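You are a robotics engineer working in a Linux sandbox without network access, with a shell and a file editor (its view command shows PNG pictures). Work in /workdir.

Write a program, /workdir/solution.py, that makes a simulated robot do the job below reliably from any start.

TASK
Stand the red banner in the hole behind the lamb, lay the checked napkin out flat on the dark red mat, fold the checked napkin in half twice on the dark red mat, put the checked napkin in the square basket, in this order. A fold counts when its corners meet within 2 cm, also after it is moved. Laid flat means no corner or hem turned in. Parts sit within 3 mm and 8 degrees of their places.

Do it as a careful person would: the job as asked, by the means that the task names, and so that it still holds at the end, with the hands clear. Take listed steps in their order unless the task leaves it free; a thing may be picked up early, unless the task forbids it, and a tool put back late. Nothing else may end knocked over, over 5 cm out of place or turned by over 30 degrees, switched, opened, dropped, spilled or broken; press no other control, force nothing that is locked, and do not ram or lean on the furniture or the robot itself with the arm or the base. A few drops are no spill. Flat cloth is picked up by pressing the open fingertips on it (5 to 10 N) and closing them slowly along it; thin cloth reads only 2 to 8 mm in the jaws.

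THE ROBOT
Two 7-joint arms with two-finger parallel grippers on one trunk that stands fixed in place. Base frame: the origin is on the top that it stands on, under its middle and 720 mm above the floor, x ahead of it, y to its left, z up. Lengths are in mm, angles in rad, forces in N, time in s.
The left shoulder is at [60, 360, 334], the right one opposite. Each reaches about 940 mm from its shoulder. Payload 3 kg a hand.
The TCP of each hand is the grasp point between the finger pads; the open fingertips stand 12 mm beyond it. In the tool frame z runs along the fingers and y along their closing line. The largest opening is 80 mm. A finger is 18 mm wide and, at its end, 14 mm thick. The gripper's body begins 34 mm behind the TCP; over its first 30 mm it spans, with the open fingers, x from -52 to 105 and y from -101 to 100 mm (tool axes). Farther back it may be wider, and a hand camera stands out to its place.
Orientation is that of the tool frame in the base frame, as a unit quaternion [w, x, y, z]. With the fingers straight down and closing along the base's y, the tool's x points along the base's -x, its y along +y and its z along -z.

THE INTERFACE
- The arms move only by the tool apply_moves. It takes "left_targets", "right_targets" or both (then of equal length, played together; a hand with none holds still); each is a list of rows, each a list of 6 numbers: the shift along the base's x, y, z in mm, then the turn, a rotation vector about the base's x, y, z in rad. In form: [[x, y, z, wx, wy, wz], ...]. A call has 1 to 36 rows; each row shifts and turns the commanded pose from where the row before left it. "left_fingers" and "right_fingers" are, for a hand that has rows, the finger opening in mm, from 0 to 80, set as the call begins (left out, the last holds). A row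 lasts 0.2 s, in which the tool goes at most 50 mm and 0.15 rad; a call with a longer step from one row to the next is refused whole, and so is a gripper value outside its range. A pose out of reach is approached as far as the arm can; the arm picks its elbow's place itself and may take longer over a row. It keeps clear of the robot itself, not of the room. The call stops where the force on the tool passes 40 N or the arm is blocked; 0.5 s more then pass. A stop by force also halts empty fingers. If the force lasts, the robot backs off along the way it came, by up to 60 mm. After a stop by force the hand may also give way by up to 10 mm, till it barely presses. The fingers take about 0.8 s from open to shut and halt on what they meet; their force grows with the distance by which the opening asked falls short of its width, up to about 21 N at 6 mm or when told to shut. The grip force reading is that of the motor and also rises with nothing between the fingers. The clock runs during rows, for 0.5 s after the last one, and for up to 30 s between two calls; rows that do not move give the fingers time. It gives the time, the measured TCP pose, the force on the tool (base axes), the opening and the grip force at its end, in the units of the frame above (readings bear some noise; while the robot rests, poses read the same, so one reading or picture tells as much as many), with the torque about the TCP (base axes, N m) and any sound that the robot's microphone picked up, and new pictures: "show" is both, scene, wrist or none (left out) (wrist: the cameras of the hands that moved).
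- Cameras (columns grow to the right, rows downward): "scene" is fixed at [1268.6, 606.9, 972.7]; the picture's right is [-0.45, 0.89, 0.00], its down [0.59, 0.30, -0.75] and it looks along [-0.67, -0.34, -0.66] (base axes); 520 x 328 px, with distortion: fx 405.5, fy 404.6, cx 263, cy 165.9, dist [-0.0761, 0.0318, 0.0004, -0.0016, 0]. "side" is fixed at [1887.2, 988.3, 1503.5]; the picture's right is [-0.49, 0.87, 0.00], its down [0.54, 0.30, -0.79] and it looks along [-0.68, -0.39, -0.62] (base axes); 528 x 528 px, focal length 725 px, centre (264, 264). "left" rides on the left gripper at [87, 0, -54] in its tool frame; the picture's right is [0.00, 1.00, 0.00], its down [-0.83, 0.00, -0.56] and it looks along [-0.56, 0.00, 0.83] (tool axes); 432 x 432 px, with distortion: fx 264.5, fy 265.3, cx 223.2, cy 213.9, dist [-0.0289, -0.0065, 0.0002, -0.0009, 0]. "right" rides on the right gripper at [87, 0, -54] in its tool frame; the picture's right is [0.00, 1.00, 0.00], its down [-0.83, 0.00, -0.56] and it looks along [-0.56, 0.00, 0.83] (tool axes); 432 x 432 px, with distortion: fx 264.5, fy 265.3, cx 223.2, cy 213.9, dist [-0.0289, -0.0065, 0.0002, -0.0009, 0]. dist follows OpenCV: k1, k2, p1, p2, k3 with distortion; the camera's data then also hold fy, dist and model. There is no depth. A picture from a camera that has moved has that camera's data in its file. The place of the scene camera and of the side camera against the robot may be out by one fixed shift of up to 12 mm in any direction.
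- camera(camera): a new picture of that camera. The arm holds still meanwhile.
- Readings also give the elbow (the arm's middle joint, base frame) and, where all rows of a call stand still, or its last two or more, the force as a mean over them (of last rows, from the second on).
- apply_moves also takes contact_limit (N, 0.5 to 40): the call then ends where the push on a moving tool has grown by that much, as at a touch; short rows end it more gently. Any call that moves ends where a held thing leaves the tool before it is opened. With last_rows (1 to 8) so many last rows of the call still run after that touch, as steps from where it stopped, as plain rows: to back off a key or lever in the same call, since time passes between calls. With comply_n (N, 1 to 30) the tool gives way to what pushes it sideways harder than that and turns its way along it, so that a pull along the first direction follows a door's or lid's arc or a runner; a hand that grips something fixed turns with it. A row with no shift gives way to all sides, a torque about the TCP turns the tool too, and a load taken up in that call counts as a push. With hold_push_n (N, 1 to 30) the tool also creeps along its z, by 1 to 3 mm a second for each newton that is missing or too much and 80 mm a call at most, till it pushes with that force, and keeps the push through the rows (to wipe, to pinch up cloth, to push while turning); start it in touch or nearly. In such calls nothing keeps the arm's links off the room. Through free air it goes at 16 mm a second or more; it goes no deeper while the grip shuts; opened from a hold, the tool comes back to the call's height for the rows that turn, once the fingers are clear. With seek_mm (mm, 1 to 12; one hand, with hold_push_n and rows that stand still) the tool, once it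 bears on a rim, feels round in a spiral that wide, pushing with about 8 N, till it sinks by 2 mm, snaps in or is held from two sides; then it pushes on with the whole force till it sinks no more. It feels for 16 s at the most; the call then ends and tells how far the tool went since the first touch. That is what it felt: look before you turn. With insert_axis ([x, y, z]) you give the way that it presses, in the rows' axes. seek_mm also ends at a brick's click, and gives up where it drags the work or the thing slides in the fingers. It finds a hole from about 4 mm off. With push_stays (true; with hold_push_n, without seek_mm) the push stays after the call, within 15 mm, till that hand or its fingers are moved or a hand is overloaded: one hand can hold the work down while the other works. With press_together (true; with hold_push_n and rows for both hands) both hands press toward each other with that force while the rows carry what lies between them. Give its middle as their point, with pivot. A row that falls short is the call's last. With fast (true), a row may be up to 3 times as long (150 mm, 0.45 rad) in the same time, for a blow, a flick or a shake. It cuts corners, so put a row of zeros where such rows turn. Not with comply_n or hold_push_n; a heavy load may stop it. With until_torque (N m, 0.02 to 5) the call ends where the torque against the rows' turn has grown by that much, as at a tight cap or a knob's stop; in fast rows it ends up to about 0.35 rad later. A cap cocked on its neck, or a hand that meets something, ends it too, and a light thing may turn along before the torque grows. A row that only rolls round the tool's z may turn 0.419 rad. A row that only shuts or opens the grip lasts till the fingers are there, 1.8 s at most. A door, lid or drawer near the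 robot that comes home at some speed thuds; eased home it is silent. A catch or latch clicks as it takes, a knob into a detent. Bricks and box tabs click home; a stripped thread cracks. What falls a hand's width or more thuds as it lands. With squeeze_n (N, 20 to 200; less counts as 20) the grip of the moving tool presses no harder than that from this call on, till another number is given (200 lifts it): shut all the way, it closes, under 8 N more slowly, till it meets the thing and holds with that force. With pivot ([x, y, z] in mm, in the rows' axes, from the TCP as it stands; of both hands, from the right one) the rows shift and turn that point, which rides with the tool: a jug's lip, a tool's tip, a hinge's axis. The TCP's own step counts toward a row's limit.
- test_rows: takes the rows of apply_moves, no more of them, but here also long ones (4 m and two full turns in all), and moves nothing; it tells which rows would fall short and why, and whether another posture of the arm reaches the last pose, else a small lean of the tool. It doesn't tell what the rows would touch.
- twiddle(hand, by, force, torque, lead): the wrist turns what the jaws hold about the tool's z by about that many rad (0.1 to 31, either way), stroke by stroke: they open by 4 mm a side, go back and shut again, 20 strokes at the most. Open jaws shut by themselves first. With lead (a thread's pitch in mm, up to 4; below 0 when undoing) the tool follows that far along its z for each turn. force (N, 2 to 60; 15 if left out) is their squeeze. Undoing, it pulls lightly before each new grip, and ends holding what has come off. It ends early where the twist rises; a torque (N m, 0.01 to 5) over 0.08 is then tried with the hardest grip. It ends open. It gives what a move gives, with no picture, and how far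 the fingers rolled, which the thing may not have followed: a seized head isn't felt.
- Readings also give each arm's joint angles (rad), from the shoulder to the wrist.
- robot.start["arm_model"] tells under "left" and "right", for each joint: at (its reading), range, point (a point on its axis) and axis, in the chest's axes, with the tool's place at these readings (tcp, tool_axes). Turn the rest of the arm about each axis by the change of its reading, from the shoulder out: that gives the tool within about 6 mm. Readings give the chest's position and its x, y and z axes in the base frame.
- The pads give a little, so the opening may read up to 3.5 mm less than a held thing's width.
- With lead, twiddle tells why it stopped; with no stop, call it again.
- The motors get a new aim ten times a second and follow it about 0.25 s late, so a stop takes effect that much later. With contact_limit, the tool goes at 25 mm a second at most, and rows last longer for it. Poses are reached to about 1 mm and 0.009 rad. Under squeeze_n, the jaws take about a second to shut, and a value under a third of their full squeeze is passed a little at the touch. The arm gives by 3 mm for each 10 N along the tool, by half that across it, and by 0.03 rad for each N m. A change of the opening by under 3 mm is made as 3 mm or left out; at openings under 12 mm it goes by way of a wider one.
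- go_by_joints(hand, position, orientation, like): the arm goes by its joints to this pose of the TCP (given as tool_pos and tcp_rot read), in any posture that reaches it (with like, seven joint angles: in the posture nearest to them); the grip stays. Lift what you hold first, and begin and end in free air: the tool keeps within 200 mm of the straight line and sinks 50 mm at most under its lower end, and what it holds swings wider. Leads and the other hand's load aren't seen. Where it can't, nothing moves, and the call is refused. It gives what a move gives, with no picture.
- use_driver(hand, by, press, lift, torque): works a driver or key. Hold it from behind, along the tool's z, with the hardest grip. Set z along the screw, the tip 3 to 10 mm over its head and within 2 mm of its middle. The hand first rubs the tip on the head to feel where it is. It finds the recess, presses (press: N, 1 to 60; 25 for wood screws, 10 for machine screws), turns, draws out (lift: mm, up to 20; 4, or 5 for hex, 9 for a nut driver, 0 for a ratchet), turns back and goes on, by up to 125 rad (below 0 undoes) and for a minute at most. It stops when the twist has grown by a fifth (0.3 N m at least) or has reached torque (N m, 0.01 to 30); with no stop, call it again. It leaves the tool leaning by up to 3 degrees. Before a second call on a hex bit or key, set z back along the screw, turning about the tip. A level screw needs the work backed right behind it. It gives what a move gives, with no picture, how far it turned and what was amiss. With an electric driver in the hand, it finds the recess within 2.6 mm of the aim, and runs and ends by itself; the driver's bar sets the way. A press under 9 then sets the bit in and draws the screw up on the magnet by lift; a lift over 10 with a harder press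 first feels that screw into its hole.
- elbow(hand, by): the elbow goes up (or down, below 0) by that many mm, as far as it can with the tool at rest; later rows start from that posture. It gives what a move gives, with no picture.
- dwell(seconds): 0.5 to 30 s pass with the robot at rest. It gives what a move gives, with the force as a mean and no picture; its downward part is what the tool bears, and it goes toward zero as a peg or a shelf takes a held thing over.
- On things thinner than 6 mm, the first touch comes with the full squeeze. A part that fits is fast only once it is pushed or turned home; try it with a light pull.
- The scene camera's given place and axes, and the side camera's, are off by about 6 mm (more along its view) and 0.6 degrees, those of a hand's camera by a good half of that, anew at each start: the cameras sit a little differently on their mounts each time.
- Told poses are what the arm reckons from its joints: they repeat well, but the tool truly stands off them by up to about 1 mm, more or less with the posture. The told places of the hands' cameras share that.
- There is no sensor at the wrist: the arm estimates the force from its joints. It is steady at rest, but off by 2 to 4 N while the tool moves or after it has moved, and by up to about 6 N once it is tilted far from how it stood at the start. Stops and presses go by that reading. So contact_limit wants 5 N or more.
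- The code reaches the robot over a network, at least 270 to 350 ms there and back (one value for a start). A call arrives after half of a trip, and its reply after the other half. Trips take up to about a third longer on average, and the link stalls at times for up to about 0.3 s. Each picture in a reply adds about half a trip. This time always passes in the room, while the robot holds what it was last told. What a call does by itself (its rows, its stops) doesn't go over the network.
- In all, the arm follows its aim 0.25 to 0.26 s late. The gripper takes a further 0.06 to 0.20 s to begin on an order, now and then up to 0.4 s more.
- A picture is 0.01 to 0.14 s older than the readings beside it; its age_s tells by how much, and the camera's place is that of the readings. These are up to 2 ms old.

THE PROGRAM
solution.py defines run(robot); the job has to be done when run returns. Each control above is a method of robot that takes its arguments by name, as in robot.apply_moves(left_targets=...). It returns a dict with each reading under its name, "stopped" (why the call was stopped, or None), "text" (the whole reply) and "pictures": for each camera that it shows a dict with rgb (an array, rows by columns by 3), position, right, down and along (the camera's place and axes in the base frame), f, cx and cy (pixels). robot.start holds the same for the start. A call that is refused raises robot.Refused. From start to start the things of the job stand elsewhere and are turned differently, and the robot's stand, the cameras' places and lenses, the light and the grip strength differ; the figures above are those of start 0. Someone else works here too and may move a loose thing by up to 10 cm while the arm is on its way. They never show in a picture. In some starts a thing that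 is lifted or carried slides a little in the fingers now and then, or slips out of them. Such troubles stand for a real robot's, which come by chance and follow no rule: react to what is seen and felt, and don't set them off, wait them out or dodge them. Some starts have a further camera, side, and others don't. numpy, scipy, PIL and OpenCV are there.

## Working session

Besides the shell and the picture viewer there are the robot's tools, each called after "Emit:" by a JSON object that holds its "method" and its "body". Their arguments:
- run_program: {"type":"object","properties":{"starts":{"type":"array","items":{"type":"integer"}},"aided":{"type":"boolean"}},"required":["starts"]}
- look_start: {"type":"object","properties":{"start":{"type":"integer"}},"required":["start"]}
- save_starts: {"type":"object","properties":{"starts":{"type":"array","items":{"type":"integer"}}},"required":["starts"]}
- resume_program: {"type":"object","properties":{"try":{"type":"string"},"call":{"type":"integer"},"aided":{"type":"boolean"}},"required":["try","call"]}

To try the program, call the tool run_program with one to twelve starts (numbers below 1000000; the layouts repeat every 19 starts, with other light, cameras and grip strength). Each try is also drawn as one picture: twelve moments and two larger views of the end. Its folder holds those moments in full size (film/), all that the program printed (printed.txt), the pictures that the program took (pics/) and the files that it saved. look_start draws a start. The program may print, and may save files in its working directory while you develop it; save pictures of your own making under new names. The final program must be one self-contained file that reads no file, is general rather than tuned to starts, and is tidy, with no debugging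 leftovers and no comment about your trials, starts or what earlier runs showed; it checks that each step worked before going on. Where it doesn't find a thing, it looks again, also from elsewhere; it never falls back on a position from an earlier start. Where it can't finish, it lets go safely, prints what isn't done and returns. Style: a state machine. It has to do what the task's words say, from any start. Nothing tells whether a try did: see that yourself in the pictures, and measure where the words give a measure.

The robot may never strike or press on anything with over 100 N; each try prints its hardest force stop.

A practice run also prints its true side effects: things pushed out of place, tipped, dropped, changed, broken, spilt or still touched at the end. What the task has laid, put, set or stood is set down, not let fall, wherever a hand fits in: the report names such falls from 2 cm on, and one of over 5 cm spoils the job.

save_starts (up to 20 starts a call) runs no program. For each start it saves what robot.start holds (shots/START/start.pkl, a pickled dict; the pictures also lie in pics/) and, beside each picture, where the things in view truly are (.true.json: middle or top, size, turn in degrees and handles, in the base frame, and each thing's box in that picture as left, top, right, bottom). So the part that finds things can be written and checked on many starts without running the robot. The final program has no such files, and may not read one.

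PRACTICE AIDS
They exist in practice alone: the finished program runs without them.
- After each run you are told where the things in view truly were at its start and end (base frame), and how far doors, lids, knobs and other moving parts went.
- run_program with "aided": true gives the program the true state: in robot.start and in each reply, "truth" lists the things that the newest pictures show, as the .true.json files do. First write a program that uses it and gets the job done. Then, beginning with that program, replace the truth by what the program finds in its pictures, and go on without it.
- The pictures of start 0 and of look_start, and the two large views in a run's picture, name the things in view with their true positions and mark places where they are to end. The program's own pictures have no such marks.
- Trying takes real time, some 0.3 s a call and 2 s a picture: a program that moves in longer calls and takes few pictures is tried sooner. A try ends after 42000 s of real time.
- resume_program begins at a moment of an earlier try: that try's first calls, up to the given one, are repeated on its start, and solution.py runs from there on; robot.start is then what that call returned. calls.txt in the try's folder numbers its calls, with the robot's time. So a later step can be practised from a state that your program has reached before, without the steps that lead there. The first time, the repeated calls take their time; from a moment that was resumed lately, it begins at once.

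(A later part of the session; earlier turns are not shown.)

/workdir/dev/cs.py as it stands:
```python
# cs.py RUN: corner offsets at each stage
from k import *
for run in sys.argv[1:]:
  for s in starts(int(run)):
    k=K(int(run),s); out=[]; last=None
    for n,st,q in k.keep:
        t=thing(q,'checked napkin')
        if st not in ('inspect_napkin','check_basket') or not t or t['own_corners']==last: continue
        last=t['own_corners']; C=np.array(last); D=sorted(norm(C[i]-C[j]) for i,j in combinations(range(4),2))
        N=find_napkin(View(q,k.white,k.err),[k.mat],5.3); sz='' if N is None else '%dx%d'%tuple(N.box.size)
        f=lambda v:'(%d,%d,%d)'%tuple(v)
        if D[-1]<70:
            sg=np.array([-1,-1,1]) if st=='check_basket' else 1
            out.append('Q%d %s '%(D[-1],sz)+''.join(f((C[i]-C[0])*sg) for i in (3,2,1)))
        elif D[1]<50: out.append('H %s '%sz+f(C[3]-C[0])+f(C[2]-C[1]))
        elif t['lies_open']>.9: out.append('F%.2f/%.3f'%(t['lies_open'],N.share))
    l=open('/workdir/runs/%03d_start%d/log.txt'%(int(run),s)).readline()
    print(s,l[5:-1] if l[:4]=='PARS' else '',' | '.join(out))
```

Emit:
{"method": "run_program", "body": {"starts": [154,155,156,157,158,159,160,161,162,163,164,165], "aided": true}}

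```text
start 154: the program ran to its end; ended at 312 s after 104 calls; force stops 0; side effects: none; picture: runs/087_start154/film.png
truly, at the start (base frame, mm): plaster lamb middle [277.0, 204.0, 40.0], turned -178.0 degrees; easter banner middle [411.0, 214.0, 73.0], turned -78.0 degrees; checked napkin middle [599.0, 322.0, 11.0], its own corners [[504.0, 440.0, 1.0], [507.0, 224.0, 1.0], [690.0, 192.0, 1.0], [683.0, 427.0, 1.0]], 48% lying open; dark red mat top [414.0, -145.0, 4.0], turned -89.0 degrees; square basket top [361.0, 413.0, 5.0], turned -90.0 degrees; square basket middle [361.0, 413.0, 15.0], turned -90.0 degrees; dark red mat middle [414.0, -145.0, 2.0], turned -89.0 degrees; banner block middle [406.0, 241.0, 12.0], turned -78.0 degrees; white egg middle [546.0, 742.0, 71.0], turned 0.0 degrees; white egg middle [494.0, 794.0, 71.0], turned 0.0 degrees; dye bowl middle [290.0, 750.0, 80.0], turned 0.0 degrees; boiled egg tray middle [520.0, 820.0, 50.0], turned 90.0 degrees
truly, at the end (base frame, mm): plaster lamb middle [277.0, 204.0, 40.0], turned -177.0 degrees; easter banner middle [346.0, 193.0, 71.0], turned -28.0 degrees; checked napkin middle [385.0, 421.0, 15.0], its own corners [[266.0, 365.0, 9.0], [366.0, 443.0, 6.0], [288.0, 387.0, 6.0], [279.0, 374.0, 6.0]], 28% lying open; dark red mat top [414.0, -145.0, 4.0], turned -89.0 degrees; square basket top [361.0, 413.0, 5.0], turned -90.0 degrees; square basket middle [361.0, 413.0, 15.0], turned -90.0 degrees; banner block middle [405.0, 240.0, 12.0], turned -78.0 degrees; small t-shirt middle [369.0, -584.0, 52.0], its own corners (two of the hem, then the upper outer ends) [[479.0, -559.0, 55.0], [476.0, -634.0, 49.0], [397.0, -651.0, 51.0], [400.0, -521.0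, 52.0]], the middle of its top edge [480.0, -582.0, 51.0], 29% lying open; folded t-shirt middle [376.0, -582.0, 31.0], turned -89.0 degrees; folded t-shirt middle [387.0, -589.0, 10.0], turned -91.0 degrees; white egg middle [546.0, 742.0, 71.0], turned 0.0 degrees; dye bowl middle [290.0, 750.0, 80.0], turned 0.0 degrees; white egg middle [494.0, 794.0, 71.0], turned 0.0 degrees; boiled egg tray middle [520.0, 820.0, 50.0], turned 90.0 degrees
check_basket: the napkin does not lie folded in the basket
{ir:15,on:4} find plan [0.48] fetc [0.76] spre [0.99] fold [0.53/7,8] fold [0.26/21] pre=0.27/15,20 tow_ [0.28/16,16] [0.28/16,16] t=312 real 683

start 155: the program ran to its end; ended at 318 s after 107 calls; force stops 0; side effects: none; picture: runs/087_start155/film.png
truly, at the start (base frame, mm): plaster lamb middle [225.0, 224.0, 40.0], turned 161.0 degrees; easter banner middle [430.0, 217.0, 73.0], turned -98.0 degrees; checked napkin middle [599.0, 322.0, 11.0], its own corners [[504.0, 440.0, 1.0], [507.0, 224.0, 1.0], [690.0, 192.0, 1.0], [683.0, 427.0, 1.0]], 48% lying open; dark red mat top [419.0, -157.0, 4.0], turned -89.0 degrees; square basket top [361.0, 413.0, 5.0], turned -90.0 degrees; dye bowl middle [290.0, 750.0, 80.0], turned 0.0 degrees; square basket middle [361.0, 413.0, 15.0], turned -90.0 degrees; white egg middle [546.0, 742.0, 71.0], turned 0.0 degrees; white egg middle [494.0, 794.0, 71.0], turned 0.0 degrees; banner block middle [433.0, 244.0, 12.0], turned -98.0 degrees; boiled egg tray middle [520.0, 820.0, 50.0], turned 90.0 degrees; dark red mat middle [419.0, -157.0, 2.0], turned -89.0 degrees; white egg middle [546.0, 846.0, 71.0], turned 0.0 degrees
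truly, at the end (base frame, mm): plaster lamb middle [225.0, 224.0, 40.0], turned 161.0 degrees; easter banner middle [290.0, 195.0, 71.0], turned -35.0 degrees; checked napkin middle [397.0, 420.0, 22.0], its own corners [[274.0, 374.0, 6.0], [474.0, 451.0, 1.0], [294.0, 382.0, 7.0], [287.0, 383.0, 6.0]], 24% lying open; dark red mat top [419.0, -157.0, 4.0], turned -89.0 degrees; square basket top [361.0, 413.0, 5.0], turned -90.0 degrees; square basket middle [361.0, 413.0, 15.0], turned -90.0 degrees; banner block middle [434.0, 244.0, 12.0], turned -98.0 degrees; small t-shirt middle [369.0, -584.0, 52.0], its own corners (two of the hem, then the upper outer ends) [[479.0, -559.0, 55.0], [476.0, -634.0, 49.0], [397.0, -651.0, 51.0], [400.0, -521.0, 52.0]], the middle of its top edge [480.0, -582.0, 51.0], 29% lying open; folded t-shirt middle [376.0, -582.0, 31.0], turned -89.0 degrees; folded t-shirt middle [387.0, -589.0, 10.0], turned -91.0 degrees; white egg middle [546.0, 742.0, 71.0], turned 0.0 degrees; dye bowl middle [290.0, 750.0, 80.0], turned 0.0 degrees; white egg middle [494.0, 794.0, 71.0], turned 0.0 degrees; dark red mat middle [419.0, -157.0, 2.0], turned -89.0 degrees; boiled egg tray middle [520.0, 820.0, 50.0], turned 90.0 degrees
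check_basket: the napkin does not lie folded in the basket
{ir:15,on:0,h:25} find plan [0.48] fetc [0.76] spre [0.99] fold [0.51/10,29] fold [0.26/33] pre=0.24/7,12 tow_ [0.24/7,16] [0.24/7,16] t=318 real 704

start 156: the program ran to its end; ended at 354 s after 120 calls; force stops 1, the hardest at 40 N; side effects: none; picture: runs/087_start156/film.png
truly, at the start (base frame, mm): plaster lamb middle [275.0, 246.0, 40.0], turned 169.0 degrees; easter banner middle [432.0, 209.0, 73.0], turned -103.0 degrees; checked napkin middle [599.0, 322.0, 11.0], its own corners [[504.0, 440.0, 1.0], [507.0, 224.0, 1.0], [690.0, 192.0, 1.0], [683.0, 427.0, 1.0]], 48% lying open; dark red mat top [438.0, -153.0, 4.0], turned -91.0 degrees; square basket top [361.0, 413.0, 5.0], turned -90.0 degrees; square basket middle [361.0, 413.0, 15.0], turned -90.0 degrees; white egg middle [546.0, 742.0, 71.0], turned 0.0 degrees; dye bowl middle [290.0, 750.0, 80.0], turned 0.0 degrees; white egg middle [494.0, 794.0, 71.0], turned 0.0 degrees; banner block middle [438.0, 236.0, 12.0], turned -103.0 degrees; boiled egg tray middle [520.0, 820.0, 50.0], turned 90.0 degrees; dark red mat middle [438.0, -153.0, 2.0], turned -91.0 degrees; white egg middle [546.0, 846.0, 71.0], turned 0.0 degrees
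truly, at the end (base frame, mm): plaster lamb middle [275.0, 246.0, 40.0], turned 168.0 degrees; easter banner middle [344.0, 226.0, 71.0], turned -24.0 degrees; checked napkin middle [391.0, 414.0, 21.0], its own corners [[278.0, 358.0, 9.0], [497.0, 450.0, 8.0], [283.0, 367.0, 7.0], [302.0, 363.0, 10.0]], 27% lying open; dark red mat top [438.0, -153.0, 4.0], turned -91.0 degrees; square basket top [361.0, 413.0, 5.0], turned -90.0 degrees; square basket middle [361.0, 413.0, 15.0], turned -90.0 degrees; banner block middle [438.0, 235.0, 12.0], turned -103.0 degrees; small t-shirt middle [369.0, -584.0, 52.0], its own corners (two of the hem, then the upper outer ends) [[479.0, -559.0, 55.0], [476.0, -634.0, 49.0], [397.0, -651.0, 51.0], [400.0, -521.0, 52.0]], the middle of its top edge [480.0, -582.0, 51.0], 29% lying open; folded t-shirt middle [376.0, -582.0, 31.0], turned -89.0 degrees; folded t-shirt middle [387.0, -589.0, 10.0], turned -91.0 degrees; white egg middle [546.0, 742.0, 71.0], turned 0.0 degrees; dye bowl middle [290.0, 750.0, 80.0], turned 0.0 degrees; white egg middle [494.0, 794.0, 71.0], turned 0.0 degrees; boiled egg tray middle [520.0, 820.0, 50.0], turned 90.0 degrees; dark red mat middle [438.0, -153.0, 2.0], turned -91.0 degrees
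tow_to_basket: stopped in row 1 (left hand): the force on the tool passed its limit at 40 N (the readings are from after the stop)
check_basket: the left hand fell short of its aim
{ir:22,on:4,h:25} find plan [0.48] fetc [0.73] spre [0.99] fold [0.52/4,9] fold [0.25/23] tow_ [0.24/37] pre=0.26/17,21 tow_ [0.27/10,20] [0.27/10,20] t=354 real 765

start 157: the program ran to its end; ended at 441 s after 147 calls; force stops 0; side effects: none; picture: runs/087_start157/film.png
truly, at the start (base frame, mm): plaster lamb middle [269.0, 225.0, 40.0], turned 163.0 degrees; easter banner middle [439.0, 226.0, 73.0], turned -88.0 degrees; checked napkin middle [599.0, 322.0, 11.0], its own corners [[504.0, 440.0, 1.0], [507.0, 224.0, 1.0], [690.0, 192.0, 1.0], [683.0, 427.0, 1.0]], 48% lying open; dark red mat top [398.0, -149.0, 4.0], turned -90.0 degrees; square basket top [361.0, 413.0, 5.0], turned -90.0 degrees; dark red mat middle [398.0, -149.0, 2.0], turned -90.0 degrees; square basket middle [361.0, 413.0, 15.0], turned -90.0 degrees; banner block middle [438.0, 254.0, 12.0], turned -88.0 degrees; white egg middle [546.0, 742.0, 71.0], turned 0.0 degrees; white egg middle [494.0, 794.0, 71.0], turned 0.0 degrees; dye bowl middle [290.0, 750.0, 80.0], turned 0.0 degrees; boiled egg tray middle [520.0, 820.0, 50.0], turned 90.0 degrees; white egg middle [546.0, 846.0, 71.0], turned 0.0 degrees
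truly, at the end (base frame, mm): plaster lamb middle [269.0, 225.0, 40.0], turned 163.0 degrees; easter banner middle [336.0, 198.0, 71.0], turned -32.0 degrees; checked napkin middle [392.0, 417.0, 19.0], its own corners [[271.0, 369.0, 6.0], [472.0, 461.0, 12.0], [282.0, 394.0, 6.0], [276.0, 379.0, 6.0]], 30% lying open; dark red mat top [398.0, -149.0, 4.0], turned -90.0 degrees; square basket top [361.0, 413.0, 5.0], turned -90.0 degrees; square basket middle [361.0, 413.0, 15.0], turned -90.0 degrees; banner block middle [437.0, 254.0, 12.0], turned -88.0 degrees; small t-shirt middle [369.0, -584.0, 52.0], its own corners (two of the hem, then the upper outer ends) [[479.0, -559.0, 55.0], [476.0, -634.0, 49.0], [397.0, -651.0, 51.0], [400.0, -521.0, 52.0]], the middle of its top edge [480.0, -582.0, 51.0], 29% lying open; folded t-shirt middle [376.0, -582.0, 31.0], turned -89.0 degrees; folded t-shirt middle [387.0, -589.0, 10.0], turned -91.0 degrees; white egg middle [546.0, 742.0, 71.0], turned 0.0 degrees; dye bowl middle [290.0, 750.0, 80.0], turned 0.0 degrees; white egg middle [494.0, 794.0, 71.0], turned 0.0 degrees; boiled egg tray middle [520.0, 820.0, 50.0], turned 90.0 degrees
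check_basket: the basket is not to be seen
{ir:22,on:0} find plan [0.48] fetc [0.67] spre [0.99] spre [0.97] spre [1.00] fold [0.52/7,9] fold [0.25/16] pre=0.29/10,13 tow_ [0.30/11,16] [0.30/11,16] t=441 real 934

start 158: the program ran to its end; ended at 454 s after 154 calls; force stops 1, the hardest at 40 N; side effects: none; picture: runs/087_start158/film.png
truly, at the start (base frame, mm): plaster lamb middle [268.0, 437.0, 40.0], turned 177.0 degrees; easter banner middle [476.0, 413.0, 73.0], turned -57.0 degrees; checked napkin middle [599.0, 522.0, 11.0], its own corners [[504.0, 640.0, 1.0], [507.0, 424.0, 1.0], [690.0, 392.0, 1.0], [683.0, 627.0, 1.0]], 48% lying open; dark red mat top [394.0, 46.0, 4.0], turned -91.0 degrees; square basket top [361.0, 613.0, 5.0], turned -90.0 degrees; dark red mat middle [394.0, 46.0, 2.0], turned -91.0 degrees; banner block middle [462.0, 436.0, 12.0], turned -57.0 degrees; square basket middle [361.0, 613.0, 15.0], turned -90.0 degrees
truly, at the end (base frame, mm): plaster lamb middle [268.0, 437.0, 40.0], turned 176.0 degrees; easter banner middle [339.0, 440.0, 71.0], turned 12.0 degrees; checked napkin middle [397.0, 620.0, 22.0], its own corners [[281.0, 569.0, 6.0], [386.0, 633.0, 6.0], [298.0, 602.0, 6.0], [290.0, 583.0, 6.0]], 26% lying open; dark red mat top [394.0, 46.0, 4.0], turned -91.0 degrees; square basket top [328.0, 584.0, 5.0], turned -90.0 degrees; square basket middle [328.0, 584.0, 15.0], turned -90.0 degrees; banner block middle [461.0, 435.0, 12.0], turned -57.0 degrees; small t-shirt middle [369.0, -384.0, 52.0], its own corners (two of the hem, then the upper outer ends) [[479.0, -359.0, 55.0], [476.0, -434.0, 49.0], [397.0, -451.0, 51.0], [400.0, -321.0, 52.0]], the middle of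 its top edge [480.0, -382.0, 51.0], 29% lying open; folded t-shirt middle [376.0, -382.0, 31.0], turned -89.0 degrees; folded t-shirt middle [387.0, -389.0, 10.0], turned -91.0 degrees; white egg middle [546.0, 942.0, 71.0], turned 0.0 degrees; dye bowl middle [290.0, 950.0, 80.0], turned 0.0 degrees; white egg middle [494.0, 994.0, 71.0], turned 0.0 degrees; boiled egg tray middle [520.0, 1020.0, 50.0], turned 90.0 degrees
tow_to_basket: stopped in row 1 (left hand): the force on the tool passed its limit at 40 N (the readings are from after the stop)
check_basket: the napkin does not lie folded in the basket
{ir:15,on:4} find plan [0.48] fetc [0.76] spre [1.00] spre [0.97] spre [1.00] fold [0.52/4,9] fold [0.26/18] tow_ [0.26/23] pre=0.26/14,19 tow_ [0.26/17,21] [0.26/17,21] t=454 real 994

start 159: the program ran to its end; ended at 329 s after 108 calls; force stops 0; side effects: none; picture: runs/087_start159/film.png
truly, at the start (base frame, mm): plaster lamb middle [273.0, 198.0, 40.0], turned 173.0 degrees; easter banner middle [403.0, 216.0, 73.0], turned -95.0 degrees; checked napkin middle [599.0, 322.0, 11.0], its own corners [[504.0, 440.0, 1.0], [507.0, 224.0, 1.0], [690.0, 192.0, 1.0], [683.0, 427.0, 1.0]], 48% lying open; dark red mat top [402.0, -154.0, 4.0], turned -90.0 degrees; square basket top [361.0, 413.0, 5.0], turned -90.0 degrees; square basket middle [361.0, 413.0, 15.0], turned -90.0 degrees; white egg middle [546.0, 742.0, 71.0], turned 0.0 degrees; dye bowl middle [290.0, 750.0, 80.0], turned 0.0 degrees; white egg middle [494.0, 794.0, 71.0], turned 0.0 degrees; banner block middle [405.0, 243.0, 12.0], turned -95.0 degrees; boiled egg tray middle [520.0, 820.0, 50.0], turned 90.0 degrees; white egg middle [546.0, 846.0,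 71.0], turned 0.0 degrees; dark red mat middle [402.0, -154.0, 2.0], turned -90.0 degrees
truly, at the end (base frame, mm): plaster lamb middle [273.0, 198.0, 40.0], turned 173.0 degrees; easter banner middle [338.0, 176.0, 71.0], turned -41.0 degrees; checked napkin middle [397.0, 401.0, 26.0], its own corners [[273.0, 353.0, 6.0], [473.0, 454.0, 1.0], [291.0, 370.0, 6.0], [283.0, 368.0, 6.0]], 23% lying open; dark red mat top [402.0, -154.0, 4.0], turned -90.0 degrees; square basket top [361.0, 413.0, 5.0], turned -90.0 degrees; square basket middle [361.0, 413.0, 15.0], turned -90.0 degrees; banner block middle [403.0, 242.0, 12.0], turned -94.0 degrees; small t-shirt middle [369.0, -584.0, 52.0], its own corners (two of the hem, then the upper outer ends) [[479.0, -559.0, 55.0], [476.0, -634.0, 49.0], [397.0, -651.0, 51.0], [400.0, -521.0, 52.0]], the middle of its top edge [480.0, -582.0, 51.0], 29% lying open; folded t-shirt middle [376.0, -582.0, 31.0], turned -89.0 degrees; folded t-shirt middle [387.0, -589.0, 10.0], turned -91.0 degrees; white egg middle [546.0, 742.0, 71.0], turned 0.0 degrees; dye bowl middle [290.0, 750.0, 80.0], turned 0.0 degrees; white egg middle [494.0, 794.0, 71.0], turned 0.0 degrees; dark red mat middle [402.0, -154.0, 2.0], turned -90.0 degrees
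check_basket: the left hand fell short of its aim
{ir:15,on:0,h:25} find plan [0.48] fetc [0.73] spre [1.00] fold [0.53/5,9] fold [0.26/17] pre=0.23/7,20 tow_ [0.23/8,18] [0.23/8,18] t=328 real 734

start 160: the program ran to its end; ended at 328 s after 108 calls; force stops 0; side effects: none; picture: runs/087_start160/film.png
truly, at the start (base frame, mm): plaster lamb middle [288.0, 199.0, 40.0], turned 172.0 degrees; easter banner middle [464.0, 207.0, 73.0], turned -57.0 degrees; checked napkin middle [599.0, 322.0, 11.0], its own corners [[504.0, 440.0, 1.0], [507.0, 224.0, 1.0], [690.0, 192.0, 1.0], [683.0, 427.0, 1.0]], 48% lying open; dark red mat top [413.0, -155.0, 4.0], turned -89.0 degrees; square basket top [361.0, 413.0, 5.0], turned -90.0 degrees; square basket middle [361.0, 413.0, 15.0], turned -90.0 degrees; white egg middle [546.0, 742.0, 71.0], turned 0.0 degrees; dye bowl middle [290.0, 750.0, 80.0], turned 0.0 degrees; white egg middle [494.0, 794.0, 71.0], turned 0.0 degrees; banner block middle [449.0, 230.0, 12.0], turned -57.0 degrees; boiled egg tray middle [520.0, 820.0, 50.0], turned 90.0 degrees; dark red mat middle [413.0, -155.0, 2.0], turned -89.0 degrees; white egg middle [546.0, 846.0, 71.0], turned 0.0 degrees; white egg middle [494.0, 898.0, 71.0], turned 0.0 degrees
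truly, at the end (base frame, mm): plaster lamb middle [288.0, 199.0, 40.0], turned 173.0 degrees; easter banner middle [356.0, 181.0, 71.0], turned -29.0 degrees; checked napkin middle [397.0, 418.0, 22.0], its own corners [[273.0, 369.0, 6.0], [472.0, 476.0, 14.0], [287.0, 387.0, 6.0], [284.0, 379.0, 6.0]], 24% lying open; dark red mat top [413.0, -155.0, 4.0], turned -89.0 degrees; square basket top [361.0, 413.0, 5.0], turned -90.0 degrees; square basket middle [361.0, 413.0, 15.0], turned -90.0 degrees; banner block middle [449.0, 230.0, 12.0], turned -57.0 degrees; small t-shirt middle [369.0, -584.0, 52.0], its own corners (two of the hem, then the upper outer ends) [[479.0, -559.0, 55.0], [476.0, -634.0, 49.0], [397.0, -651.0, 51.0], [400.0, -521.0, 52.0]], the middle of its top edge [480.0, -582.0, 51.0], 29% lying open; folded t-shirt middle [376.0, -582.0, 31.0], turned -89.0 degrees; folded t-shirt middle [387.0, -589.0, 10.0], turned -91.0 degrees; white egg middle [546.0, 742.0, 71.0], turned 0.0 degrees; dye bowl middle [290.0, 750.0, 80.0], turned 0.0 degrees; boiled egg tray middle [520.0, 820.0, 50.0], turned 90.0 degrees; dark red mat middle [413.0, -155.0, 2.0], turned -89.0 degrees
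check_basket: the left hand fell short of its aim
{ir:22,on:4,h:25} find plan [0.48] fetc [0.73] spre [1.00] fold [0.52/3,9] fold [0.26/19] pre=0.23/8,17 tow_ [0.24/9,15] [0.24/9,15] t=328 real 731

start 161: the program ran to its end; ended at 364 s after 123 calls; force stops 0; side effects: none; picture: runs/087_start161/film.png
truly, at the start (base frame, mm): plaster lamb middle [278.0, 445.0, 40.0], turned 171.0 degrees; easter banner middle [438.0, 410.0, 73.0], turned -93.0 degrees; checked napkin middle [599.0, 522.0, 11.0], its own corners [[504.0, 640.0, 1.0], [507.0, 424.0, 1.0], [690.0, 392.0, 1.0], [683.0, 627.0, 1.0]], 48% lying open; dark red mat top [394.0, 48.0, 4.0], turned -92.0 degrees; square basket top [361.0, 613.0, 5.0], turned -90.0 degrees; dye bowl middle [290.0, 950.0, 80.0], turned 0.0 degrees; dark red mat middle [394.0, 48.0, 2.0], turned -92.0 degrees; square basket middle [361.0, 613.0, 15.0], turned -90.0 degrees
truly, at the end (base frame, mm): plaster lamb middle [278.0, 444.0, 40.0], turned 171.0 degrees; easter banner middle [347.0, 447.0, 71.0], turned 22.0 degrees; checked napkin middle [372.0, 603.0, 14.0], its own corners [[266.0, 559.0, 7.0], [297.0, 567.0, 6.0], [284.0, 572.0, 8.0], [275.0, 563.0, 6.0]], 22% lying open; dark red mat top [394.0, 48.0, 4.0], turned -92.0 degrees; square basket top [361.0, 613.0, 5.0], turned -90.0 degrees; square basket middle [361.0, 613.0, 15.0], turned -90.0 degrees; banner block middle [440.0, 436.0, 12.0], turned -93.0 degrees; small t-shirt middle [369.0, -384.0, 52.0], its own corners (two of the hem, then the upper outer ends) [[479.0, -359.0, 55.0], [476.0, -434.0, 49.0], [397.0, -451.0, 51.0], [400.0, -321.0, 52.0]], the middle of its top edge [480.0, -382.0, 51.0], 29%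 lying open; folded t-shirt middle [376.0, -382.0, 31.0], turned -89.0 degrees; folded t-shirt middle [387.0, -389.0, 10.0], turned -91.0 degrees; white egg middle [546.0, 942.0, 71.0], turned 0.0 degrees; dye bowl middle [290.0, 950.0, 80.0], turned 0.0 degrees; white egg middle [494.0, 994.0, 71.0], turned 0.0 degrees
check_basket: the napkin does not lie folded in the basket
{ir:22,on:0} find plan [0.48] fetc [0.74] spre [0.99] spre [0.97] fold [0.52/7,9] fold [0.26/17] pre=0.21/34 tow_ [0.22/32] [0.22/32] t=364 real 814

start 162: the program ran to its end; ended at 310 s after 101 calls; force stops 0; side effects: none; picture: runs/087_start162/film.png
truly, at the start (base frame, mm): plaster lamb middle [241.0, 214.0, 40.0], turned 162.0 degrees; easter banner middle [447.0, 212.0, 73.0], turned -98.0 degrees; checked napkin middle [599.0, 322.0, 11.0], its own corners [[504.0, 440.0, 1.0], [507.0, 224.0, 1.0], [690.0, 192.0, 1.0], [683.0, 427.0, 1.0]], 48% lying open; dark red mat top [405.0, -152.0, 4.0], turned -91.0 degrees; square basket top [361.0, 413.0, 5.0], turned -90.0 degrees; square basket middle [361.0, 413.0, 15.0], turned -90.0 degrees; white egg middle [546.0, 742.0, 71.0], turned 0.0 degrees; banner block middle [451.0, 239.0, 12.0], turned -98.0 degrees; white egg middle [494.0, 794.0, 71.0], turned 0.0 degrees; dark red mat middle [405.0, -152.0, 2.0], turned -91.0 degrees; boiled egg tray middle [520.0, 820.0, 50.0], turned 90.0 degrees
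truly, at the end (base frame, mm): plaster lamb middle [241.0, 214.0, 40.0], turned 162.0 degrees; easter banner middle [308.0, 187.0, 71.0], turned -32.0 degrees; checked napkin middle [369.0, 418.0, 10.0], its own corners [[271.0, 353.0, 7.0], [289.0, 370.0, 6.0], [296.0, 379.0, 11.0], [283.0, 365.0, 8.0]], 27% lying open; dark red mat top [405.0, -152.0, 4.0], turned -91.0 degrees; square basket top [361.0, 413.0, 5.0], turned -90.0 degrees; square basket middle [361.0, 413.0, 15.0], turned -90.0 degrees; banner block middle [451.0, 239.0, 12.0], turned -98.0 degrees; small t-shirt middle [369.0, -584.0, 52.0], its own corners (two of the hem, then the upper outer ends) [[479.0, -559.0, 55.0], [476.0, -634.0, 49.0], [397.0, -651.0, 51.0], [400.0, -521.0, 52.0]], the middle of its top edge [480.0, -582.0, 51.0], 29% lying open; folded t-shirt middle [376.0, -582.0, 31.0], turned -89.0 degrees; folded t-shirt middle [387.0, -589.0, 10.0], turned -91.0 degrees; white egg middle [546.0, 742.0, 71.0], turned 0.0 degrees; dye bowl middle [290.0, 750.0, 80.0], turned 0.0 degrees; white egg middle [494.0, 794.0, 71.0], turned 0.0 degrees; dark red mat middle [405.0, -152.0, 2.0], turned -91.0 degrees; boiled egg tray middle [520.0, 820.0, 50.0], turned 90.0 degrees
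{ir:15,on:4} find plan [0.48] fetc [0.73] spre [1.00] fold [0.52/4,8] fold [0.26/20] pre=0.26/36 tow_ [0.27/36] t=309 real 701

start 163: the program ran to its end; ended at 381 s after 126 calls; force stops 1, the hardest at 40 N; side effects: none; picture: runs/087_start163/film.png
truly, at the start (base frame, mm): plaster lamb middle [214.0, 226.0, 40.0], turned 154.0 degrees; easter banner middle [355.0, 222.0, 73.0], turned -94.0 degrees; checked napkin middle [599.0, 322.0, 11.0], its own corners [[504.0, 440.0, 1.0], [507.0, 224.0, 1.0], [690.0, 192.0, 1.0], [683.0, 427.0, 1.0]], 48% lying open; dark red mat top [414.0, -150.0, 4.0], turned -90.0 degrees; square basket top [361.0, 413.0, 5.0], turned -90.0 degrees; square basket middle [361.0, 413.0, 15.0], turned -90.0 degrees; dye bowl middle [290.0, 750.0, 80.0], turned 0.0 degrees; white egg middle [546.0, 742.0, 71.0], turned 0.0 degrees; white egg middle [494.0, 794.0, 71.0], turned 0.0 degrees; dark red mat middle [414.0, -150.0, 2.0], turned -90.0 degrees; banner block middle [357.0, 249.0, 12.0], turned -94.0 degrees; boiled egg tray middle [520.0, 820.0, 50.0], turned 90.0 degrees; white egg middle [546.0, 846.0, 71.0], turned 0.0 degrees; white egg middle [494.0, 898.0, 71.0], turned 0.0 degrees
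truly, at the end (base frame, mm): plaster lamb middle [214.0, 226.0, 40.0], turned 154.0 degrees; easter banner middle [275.0, 188.0, 71.0], turned -41.0 degrees; checked napkin middle [391.0, 415.0, 20.0], its own corners [[273.0, 363.0, 11.0], [472.0, 470.0, 1.0], [280.0, 385.0, 7.0], [296.0, 374.0, 12.0]], 27% lying open; dark red mat top [414.0, -150.0, 4.0], turned -90.0 degrees; square basket top [361.0, 413.0, 5.0], turned -90.0 degrees; square basket middle [361.0, 413.0, 15.0], turned -90.0 degrees; banner block middle [356.0, 249.0, 12.0], turned -94.0 degrees; small t-shirt middle [369.0, -584.0, 52.0], its own corners (two of the hem, then the upper outer ends) [[479.0, -559.0, 55.0], [476.0, -634.0, 49.0], [397.0, -651.0, 51.0], [400.0, -521.0, 52.0]], the middle of its top edge [480.0, -582.0, 51.0], 29% lying open; folded t-shirt middle [376.0, -582.0, 31.0], turned -89.0 degrees; folded t-shirt middle [387.0, -589.0, 10.0], turned -91.0 degrees; white egg middle [546.0, 742.0, 71.0], turned 0.0 degrees; dye bowl middle [290.0, 750.0, 80.0], turned 0.0 degrees; white egg middle [494.0, 794.0, 71.0], turned 0.0 degrees; boiled egg tray middle [520.0, 820.0, 50.0], turned 90.0 degrees; dark red mat middle [414.0, -150.0, 2.0], turned -90.0 degrees
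tow_to_basket: stopped in row 10 (left hand): the force on the tool passed its limit at 40 N (the readings are from after the stop)
check_basket: the basket is not to be seen
{ir:15,on:0,h:25} find plan [0.48] fetc [0.74] spre [1.00] fold [0.52/5,10] fold [0.27/18] tow_ [0.27/18] pre=0.25/14,21 tow_ [0.27/20,23] [0.27/20,23] t=381 real 795

start 164: the program ran to its end; ended at 304 s after 100 calls; force stops 0; side effects: none; picture: runs/087_start164/film.png
truly, at the start (base frame, mm): plaster lamb middle [257.0, 237.0, 40.0], turned 166.0 degrees; easter banner middle [459.0, 201.0, 73.0], turned -88.0 degrees; checked napkin middle [599.0, 322.0, 11.0], its own corners [[504.0, 440.0, 1.0], [507.0, 224.0, 1.0], [690.0, 192.0, 1.0], [683.0, 427.0, 1.0]], 48% lying open; dark red mat top [417.0, -155.0, 4.0], turned -90.0 degrees; square basket top [361.0, 413.0, 5.0], turned -90.0 degrees; square basket middle [361.0, 413.0, 15.0], turned -90.0 degrees; dye bowl middle [290.0, 750.0, 80.0], turned 0.0 degrees; banner block middle [457.0, 228.0, 12.0], turned -87.0 degrees; white egg middle [546.0, 742.0, 71.0], turned 0.0 degrees; white egg middle [494.0, 794.0, 71.0], turned 0.0 degrees; dark red mat middle [417.0, -155.0, 2.0], turned -90.0 degrees; boiled egg tray middle [520.0, 820.0, 50.0], turned 90.0 degrees
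truly, at the end (base frame, mm): plaster lamb middle [257.0, 238.0, 40.0], turned 166.0 degrees; easter banner middle [323.0, 213.0, 71.0], turned -32.0 degrees; checked napkin middle [367.0, 415.0, 13.0], its own corners [[262.0, 369.0, 8.0], [284.0, 386.0, 6.0], [277.0, 386.0, 6.0], [273.0, 380.0, 6.0]], 25% lying open; dark red mat top [417.0, -155.0, 4.0], turned -90.0 degrees; square basket top [361.0, 413.0, 5.0], turned -90.0 degrees; square basket middle [361.0, 413.0, 15.0], turned -90.0 degrees; banner block middle [456.0, 228.0, 12.0], turned -87.0 degrees; small t-shirt middle [369.0, -584.0, 52.0], its own corners (two of the hem, then the upper outer ends) [[479.0, -559.0, 55.0], [476.0, -634.0, 49.0], [397.0, -651.0, 51.0], [400.0, -521.0, 52.0]], the middle of its top edge [480.0, -582.0, 51.0], 29% lying open; folded t-shirt middle [376.0, -582.0, 31.0], turned -89.0 degrees; folded t-shirt middle [387.0, -589.0, 10.0], turned -91.0 degrees; dark red mat middle [417.0, -155.0, 2.0], turned -90.0 degrees
{ir:22,on:4,h:25} find plan [0.48] fetc [0.77] spre [0.99] fold [0.52/5,9] fold [0.26/19] pre=0.24/25 tow_ [0.25/28] t=303 real 720

start 165: the program ran to its end; ended at 241 s after 80 calls; force stops 0; side effects: none; picture: runs/087_start165/film.png
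truly, at the start (base frame, mm): plaster lamb middle [285.0, 226.0, 40.0], turned -171.0 degrees; easter banner middle [445.0, 206.0, 73.0], turned -69.0 degrees; checked napkin middle [599.0, 322.0, 11.0], its own corners [[504.0, 440.0, 1.0], [507.0, 224.0, 1.0], [690.0, 192.0, 1.0], [683.0, 427.0, 1.0]], 48% lying open; dark red mat top [447.0, -157.0, 4.0], turned -90.0 degrees; square basket top [361.0, 413.0, 5.0], turned -90.0 degrees; dark red mat middle [447.0, -157.0, 2.0], turned -90.0 degrees; square basket middle [361.0, 413.0, 15.0], turned -90.0 degrees; white egg middle [546.0, 742.0, 71.0], turned 0.0 degrees; banner block middle [435.0, 232.0, 12.0], turned -69.0 degrees; dye bowl middle [290.0, 750.0, 80.0], turned 0.0 degrees; boiled egg tray middle [520.0, 820.0, 50.0], turned 90.0 degrees
truly, at the end (base frame, mm): plaster lamb middle [285.0, 226.0, 40.0], turned -171.0 degrees; easter banner middle [355.0, 223.0, 71.0], turned -23.0 degrees; checked napkin middle [456.0, -92.0, 13.0], its own corners [[524.0, 8.0, 5.0], [462.0, -2.0, 5.0], [504.0, -124.0, 5.0], [540.0, -87.0, 5.0]], 36% lying open; dark red mat top [447.0, -157.0, 4.0], turned -90.0 degrees; square basket top [361.0, 413.0, 5.0], turned -90.0 degrees; dark red mat middle [447.0, -157.0, 2.0], turned -90.0 degrees; small t-shirt middle [369.0, -584.0, 52.0], its own corners (two of the hem, then the upper outer ends) [[479.0, -559.0, 55.0], [476.0, -634.0, 49.0], [397.0, -651.0, 51.0], [400.0, -521.0, 52.0]], the middle of its top edge [480.0, -582.0, 51.0], 29% lying open; folded t-shirt middle [376.0, -582.0, 31.0], turned -89.0 degrees; folded t-shirt middle [387.0, -589.0, 10.0], turned -91.0 degrees; banner block middle [435.0, 231.0, 12.0], turned -69.0 degrees
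{ir:22,on:0} find plan [0.48] fetc [0.74] spre [1.00] fold [0.52/18,41] fold [0.36] t=241 real 520
```

```bash
cd /workdir/dev; python3 cs.py 87; for d in ../runs/087_*; do sed -n '/== tow_to/,/== check_b/p' $d/log.txt | grep "nap " | tail -1 | cut -c11-90; done
```

```text
154 {ir:15,on:4} F0.99/0.959 | H 312x156 (-6,-6,0)(-6,-3,0) | Q21 153x160 (1,-7,0)(0,-21,0)(-14,-7,0) | H 150x185 (13,9,-3)(-78,-56,0)
155 {ir:15,on:0,h:25} F0.99/0.950 | H 310x153 (-3,-10,0)(-12,13,-23) | Q32 154x156 (3,-8,0)(3,-20,0)(-25,-21,0) | H 222x110 (13,9,0)(-180,-69,6)
156 {ir:22,on:4,h:25} F0.99/0.954 | H 309x157 (-5,-7,0)(-3,-3,-1) | Q23 154x153 (0,-9,0)(-1,-5,0)(-12,-20,0) | Q37 154x155 (3,-3,-19)(11,-4,-31)(-9,-8,-35) | H 212x119 (24,5,1)(-214,-83,-1)
157 {ir:22,on:0} F0.99/0.936 | F0.97/0.932 | F1.00/0.960 | H 310x156 (-7,-5,0)(-6,-1,-3) | Q16 157x160 (3,-4,-1)(3,-12,-1)(-12,-10,-1) | H 180x180 (5,10,0)(-190,-67,-6)
158 {ir:15,on:4} F1.00/0.951 | F0.97/0.939 | F1.00/0.971 | H 311x156 (-7,-6,0)(-3,-1,-2) | Q17 153x155 (-1,-5,0)(0,-13,0)(-16,-5,0) | Q22 152x162 (-6,-10,-5)(-8,-18,-9)(-14,-12,-13) | H 152x173 (9,14,0)(-88,-31,0)
159 {ir:15,on:0,h:25} F1.00/0.959 | H 308x155 (-5,-8,0)(-5,-2,-1) | Q17 152x163 (1,-5,-1)(0,-12,-1)(-11,-13,-1) | H 215x103 (10,15,0)(-182,-84,5)
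160 {ir:22,on:4,h:25} F1.00/0.958 | H 312x156 (-7,-6,0)(-3,-1,0) | Q18 154x164 (3,-11,-2)(0,-15,-2)(-12,-14,-2) | H 227x112 (11,10,0)(-185,-89,-8)
161 {ir:22,on:0} F0.99/0.946 | F0.97/0.940 | H 311x154 (-7,-6,0)(-6,-4,0) | Q17 153x157 (1,-6,0)(-1,-17,0)(-14,-6,0) | Q32 134x150 (-9,-4,-1)(-18,-13,1)(-31,-8,-1)
162 {ir:15,on:4} F1.00/0.962 | H 312x156 (-6,-6,0)(-4,-1,-1) | Q19 152x158 (-1,-3,0)(-2,-19,0)(-15,-4,0) | Q36 145x153 (-12,-12,1)(-25,-26,4)(-18,-17,-1)
163 {ir:15,on:0,h:25} F1.00/0.955 | H 311x155 (-6,-8,0)(-4,-2,-1) | Q17 156x152 (0,-6,-1)(0,-9,-1)(-16,-1,-1) | Q17 155x152 (0,-7,0)(-2,-9,0)(-17,-2,0) | H 138x212 (23,11,1)(-192,-85,6)
164 {ir:22,on:4,h:25} F0.99/0.955 | H 310x157 (-6,-7,0)(-5,-1,-1) | Q18 153x155 (1,-5,-1)(0,-13,-1)(-16,-3,-1) | Q27 141x137 (-11,-11,-2)(-15,-17,-2)(-22,-17,-2)
165 {ir:22,on:0} F1.00/0.948 | H 312x150 (-17,-5,0)(-35,-10,-19)
267,366,16 366,443,6 292,384,6 284,371,7 top58 open0.27 d01,23,03,12,02,13=[126,
281,370,6 474,451,1 294,381,8 287,380,6 top65 open0.24 d01,23,03,12,02,13=[209, 
281,362,28 497,450,8 282,369,12 302,363,15 top57 open0.26 d01,23,03,12,02,13=[23
274,368,13 472,461,12 287,385,6 281,375,11 top68 open0.29 d01,23,03,12,02,13=[21
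284,570,6 386,633,6 301,598,6 293,581,8 top58 open0.26 d01,23,03,12,02,13=[120, 
274,354,15 473,454,1 292,367,9 285,368,7 top69 open0.23 d01,23,03,12,02,13=[223,
281,362,12 472,476,14 292,384,6 289,377,9 top67 open0.23 d01,23,03,12,02,13=[222
Q33 c1=292,571,6 top36 rel3,2,1 (11,8,-13) (19,12,-10) (26,12,-18)
Q36 c1=290,380,6 top33 rel3,2,1 (15,15,-7) (23,28,2) (16,28,-13)
275,361,25 472,470,1 284,377,14 295,374,22 top50 open0.25 d01,23,03,12,02,13=[22
Q25 c1=285,381,6 top35 rel3,2,1 (14,8,-4) (19,13,-8) (21,12,-8)
```

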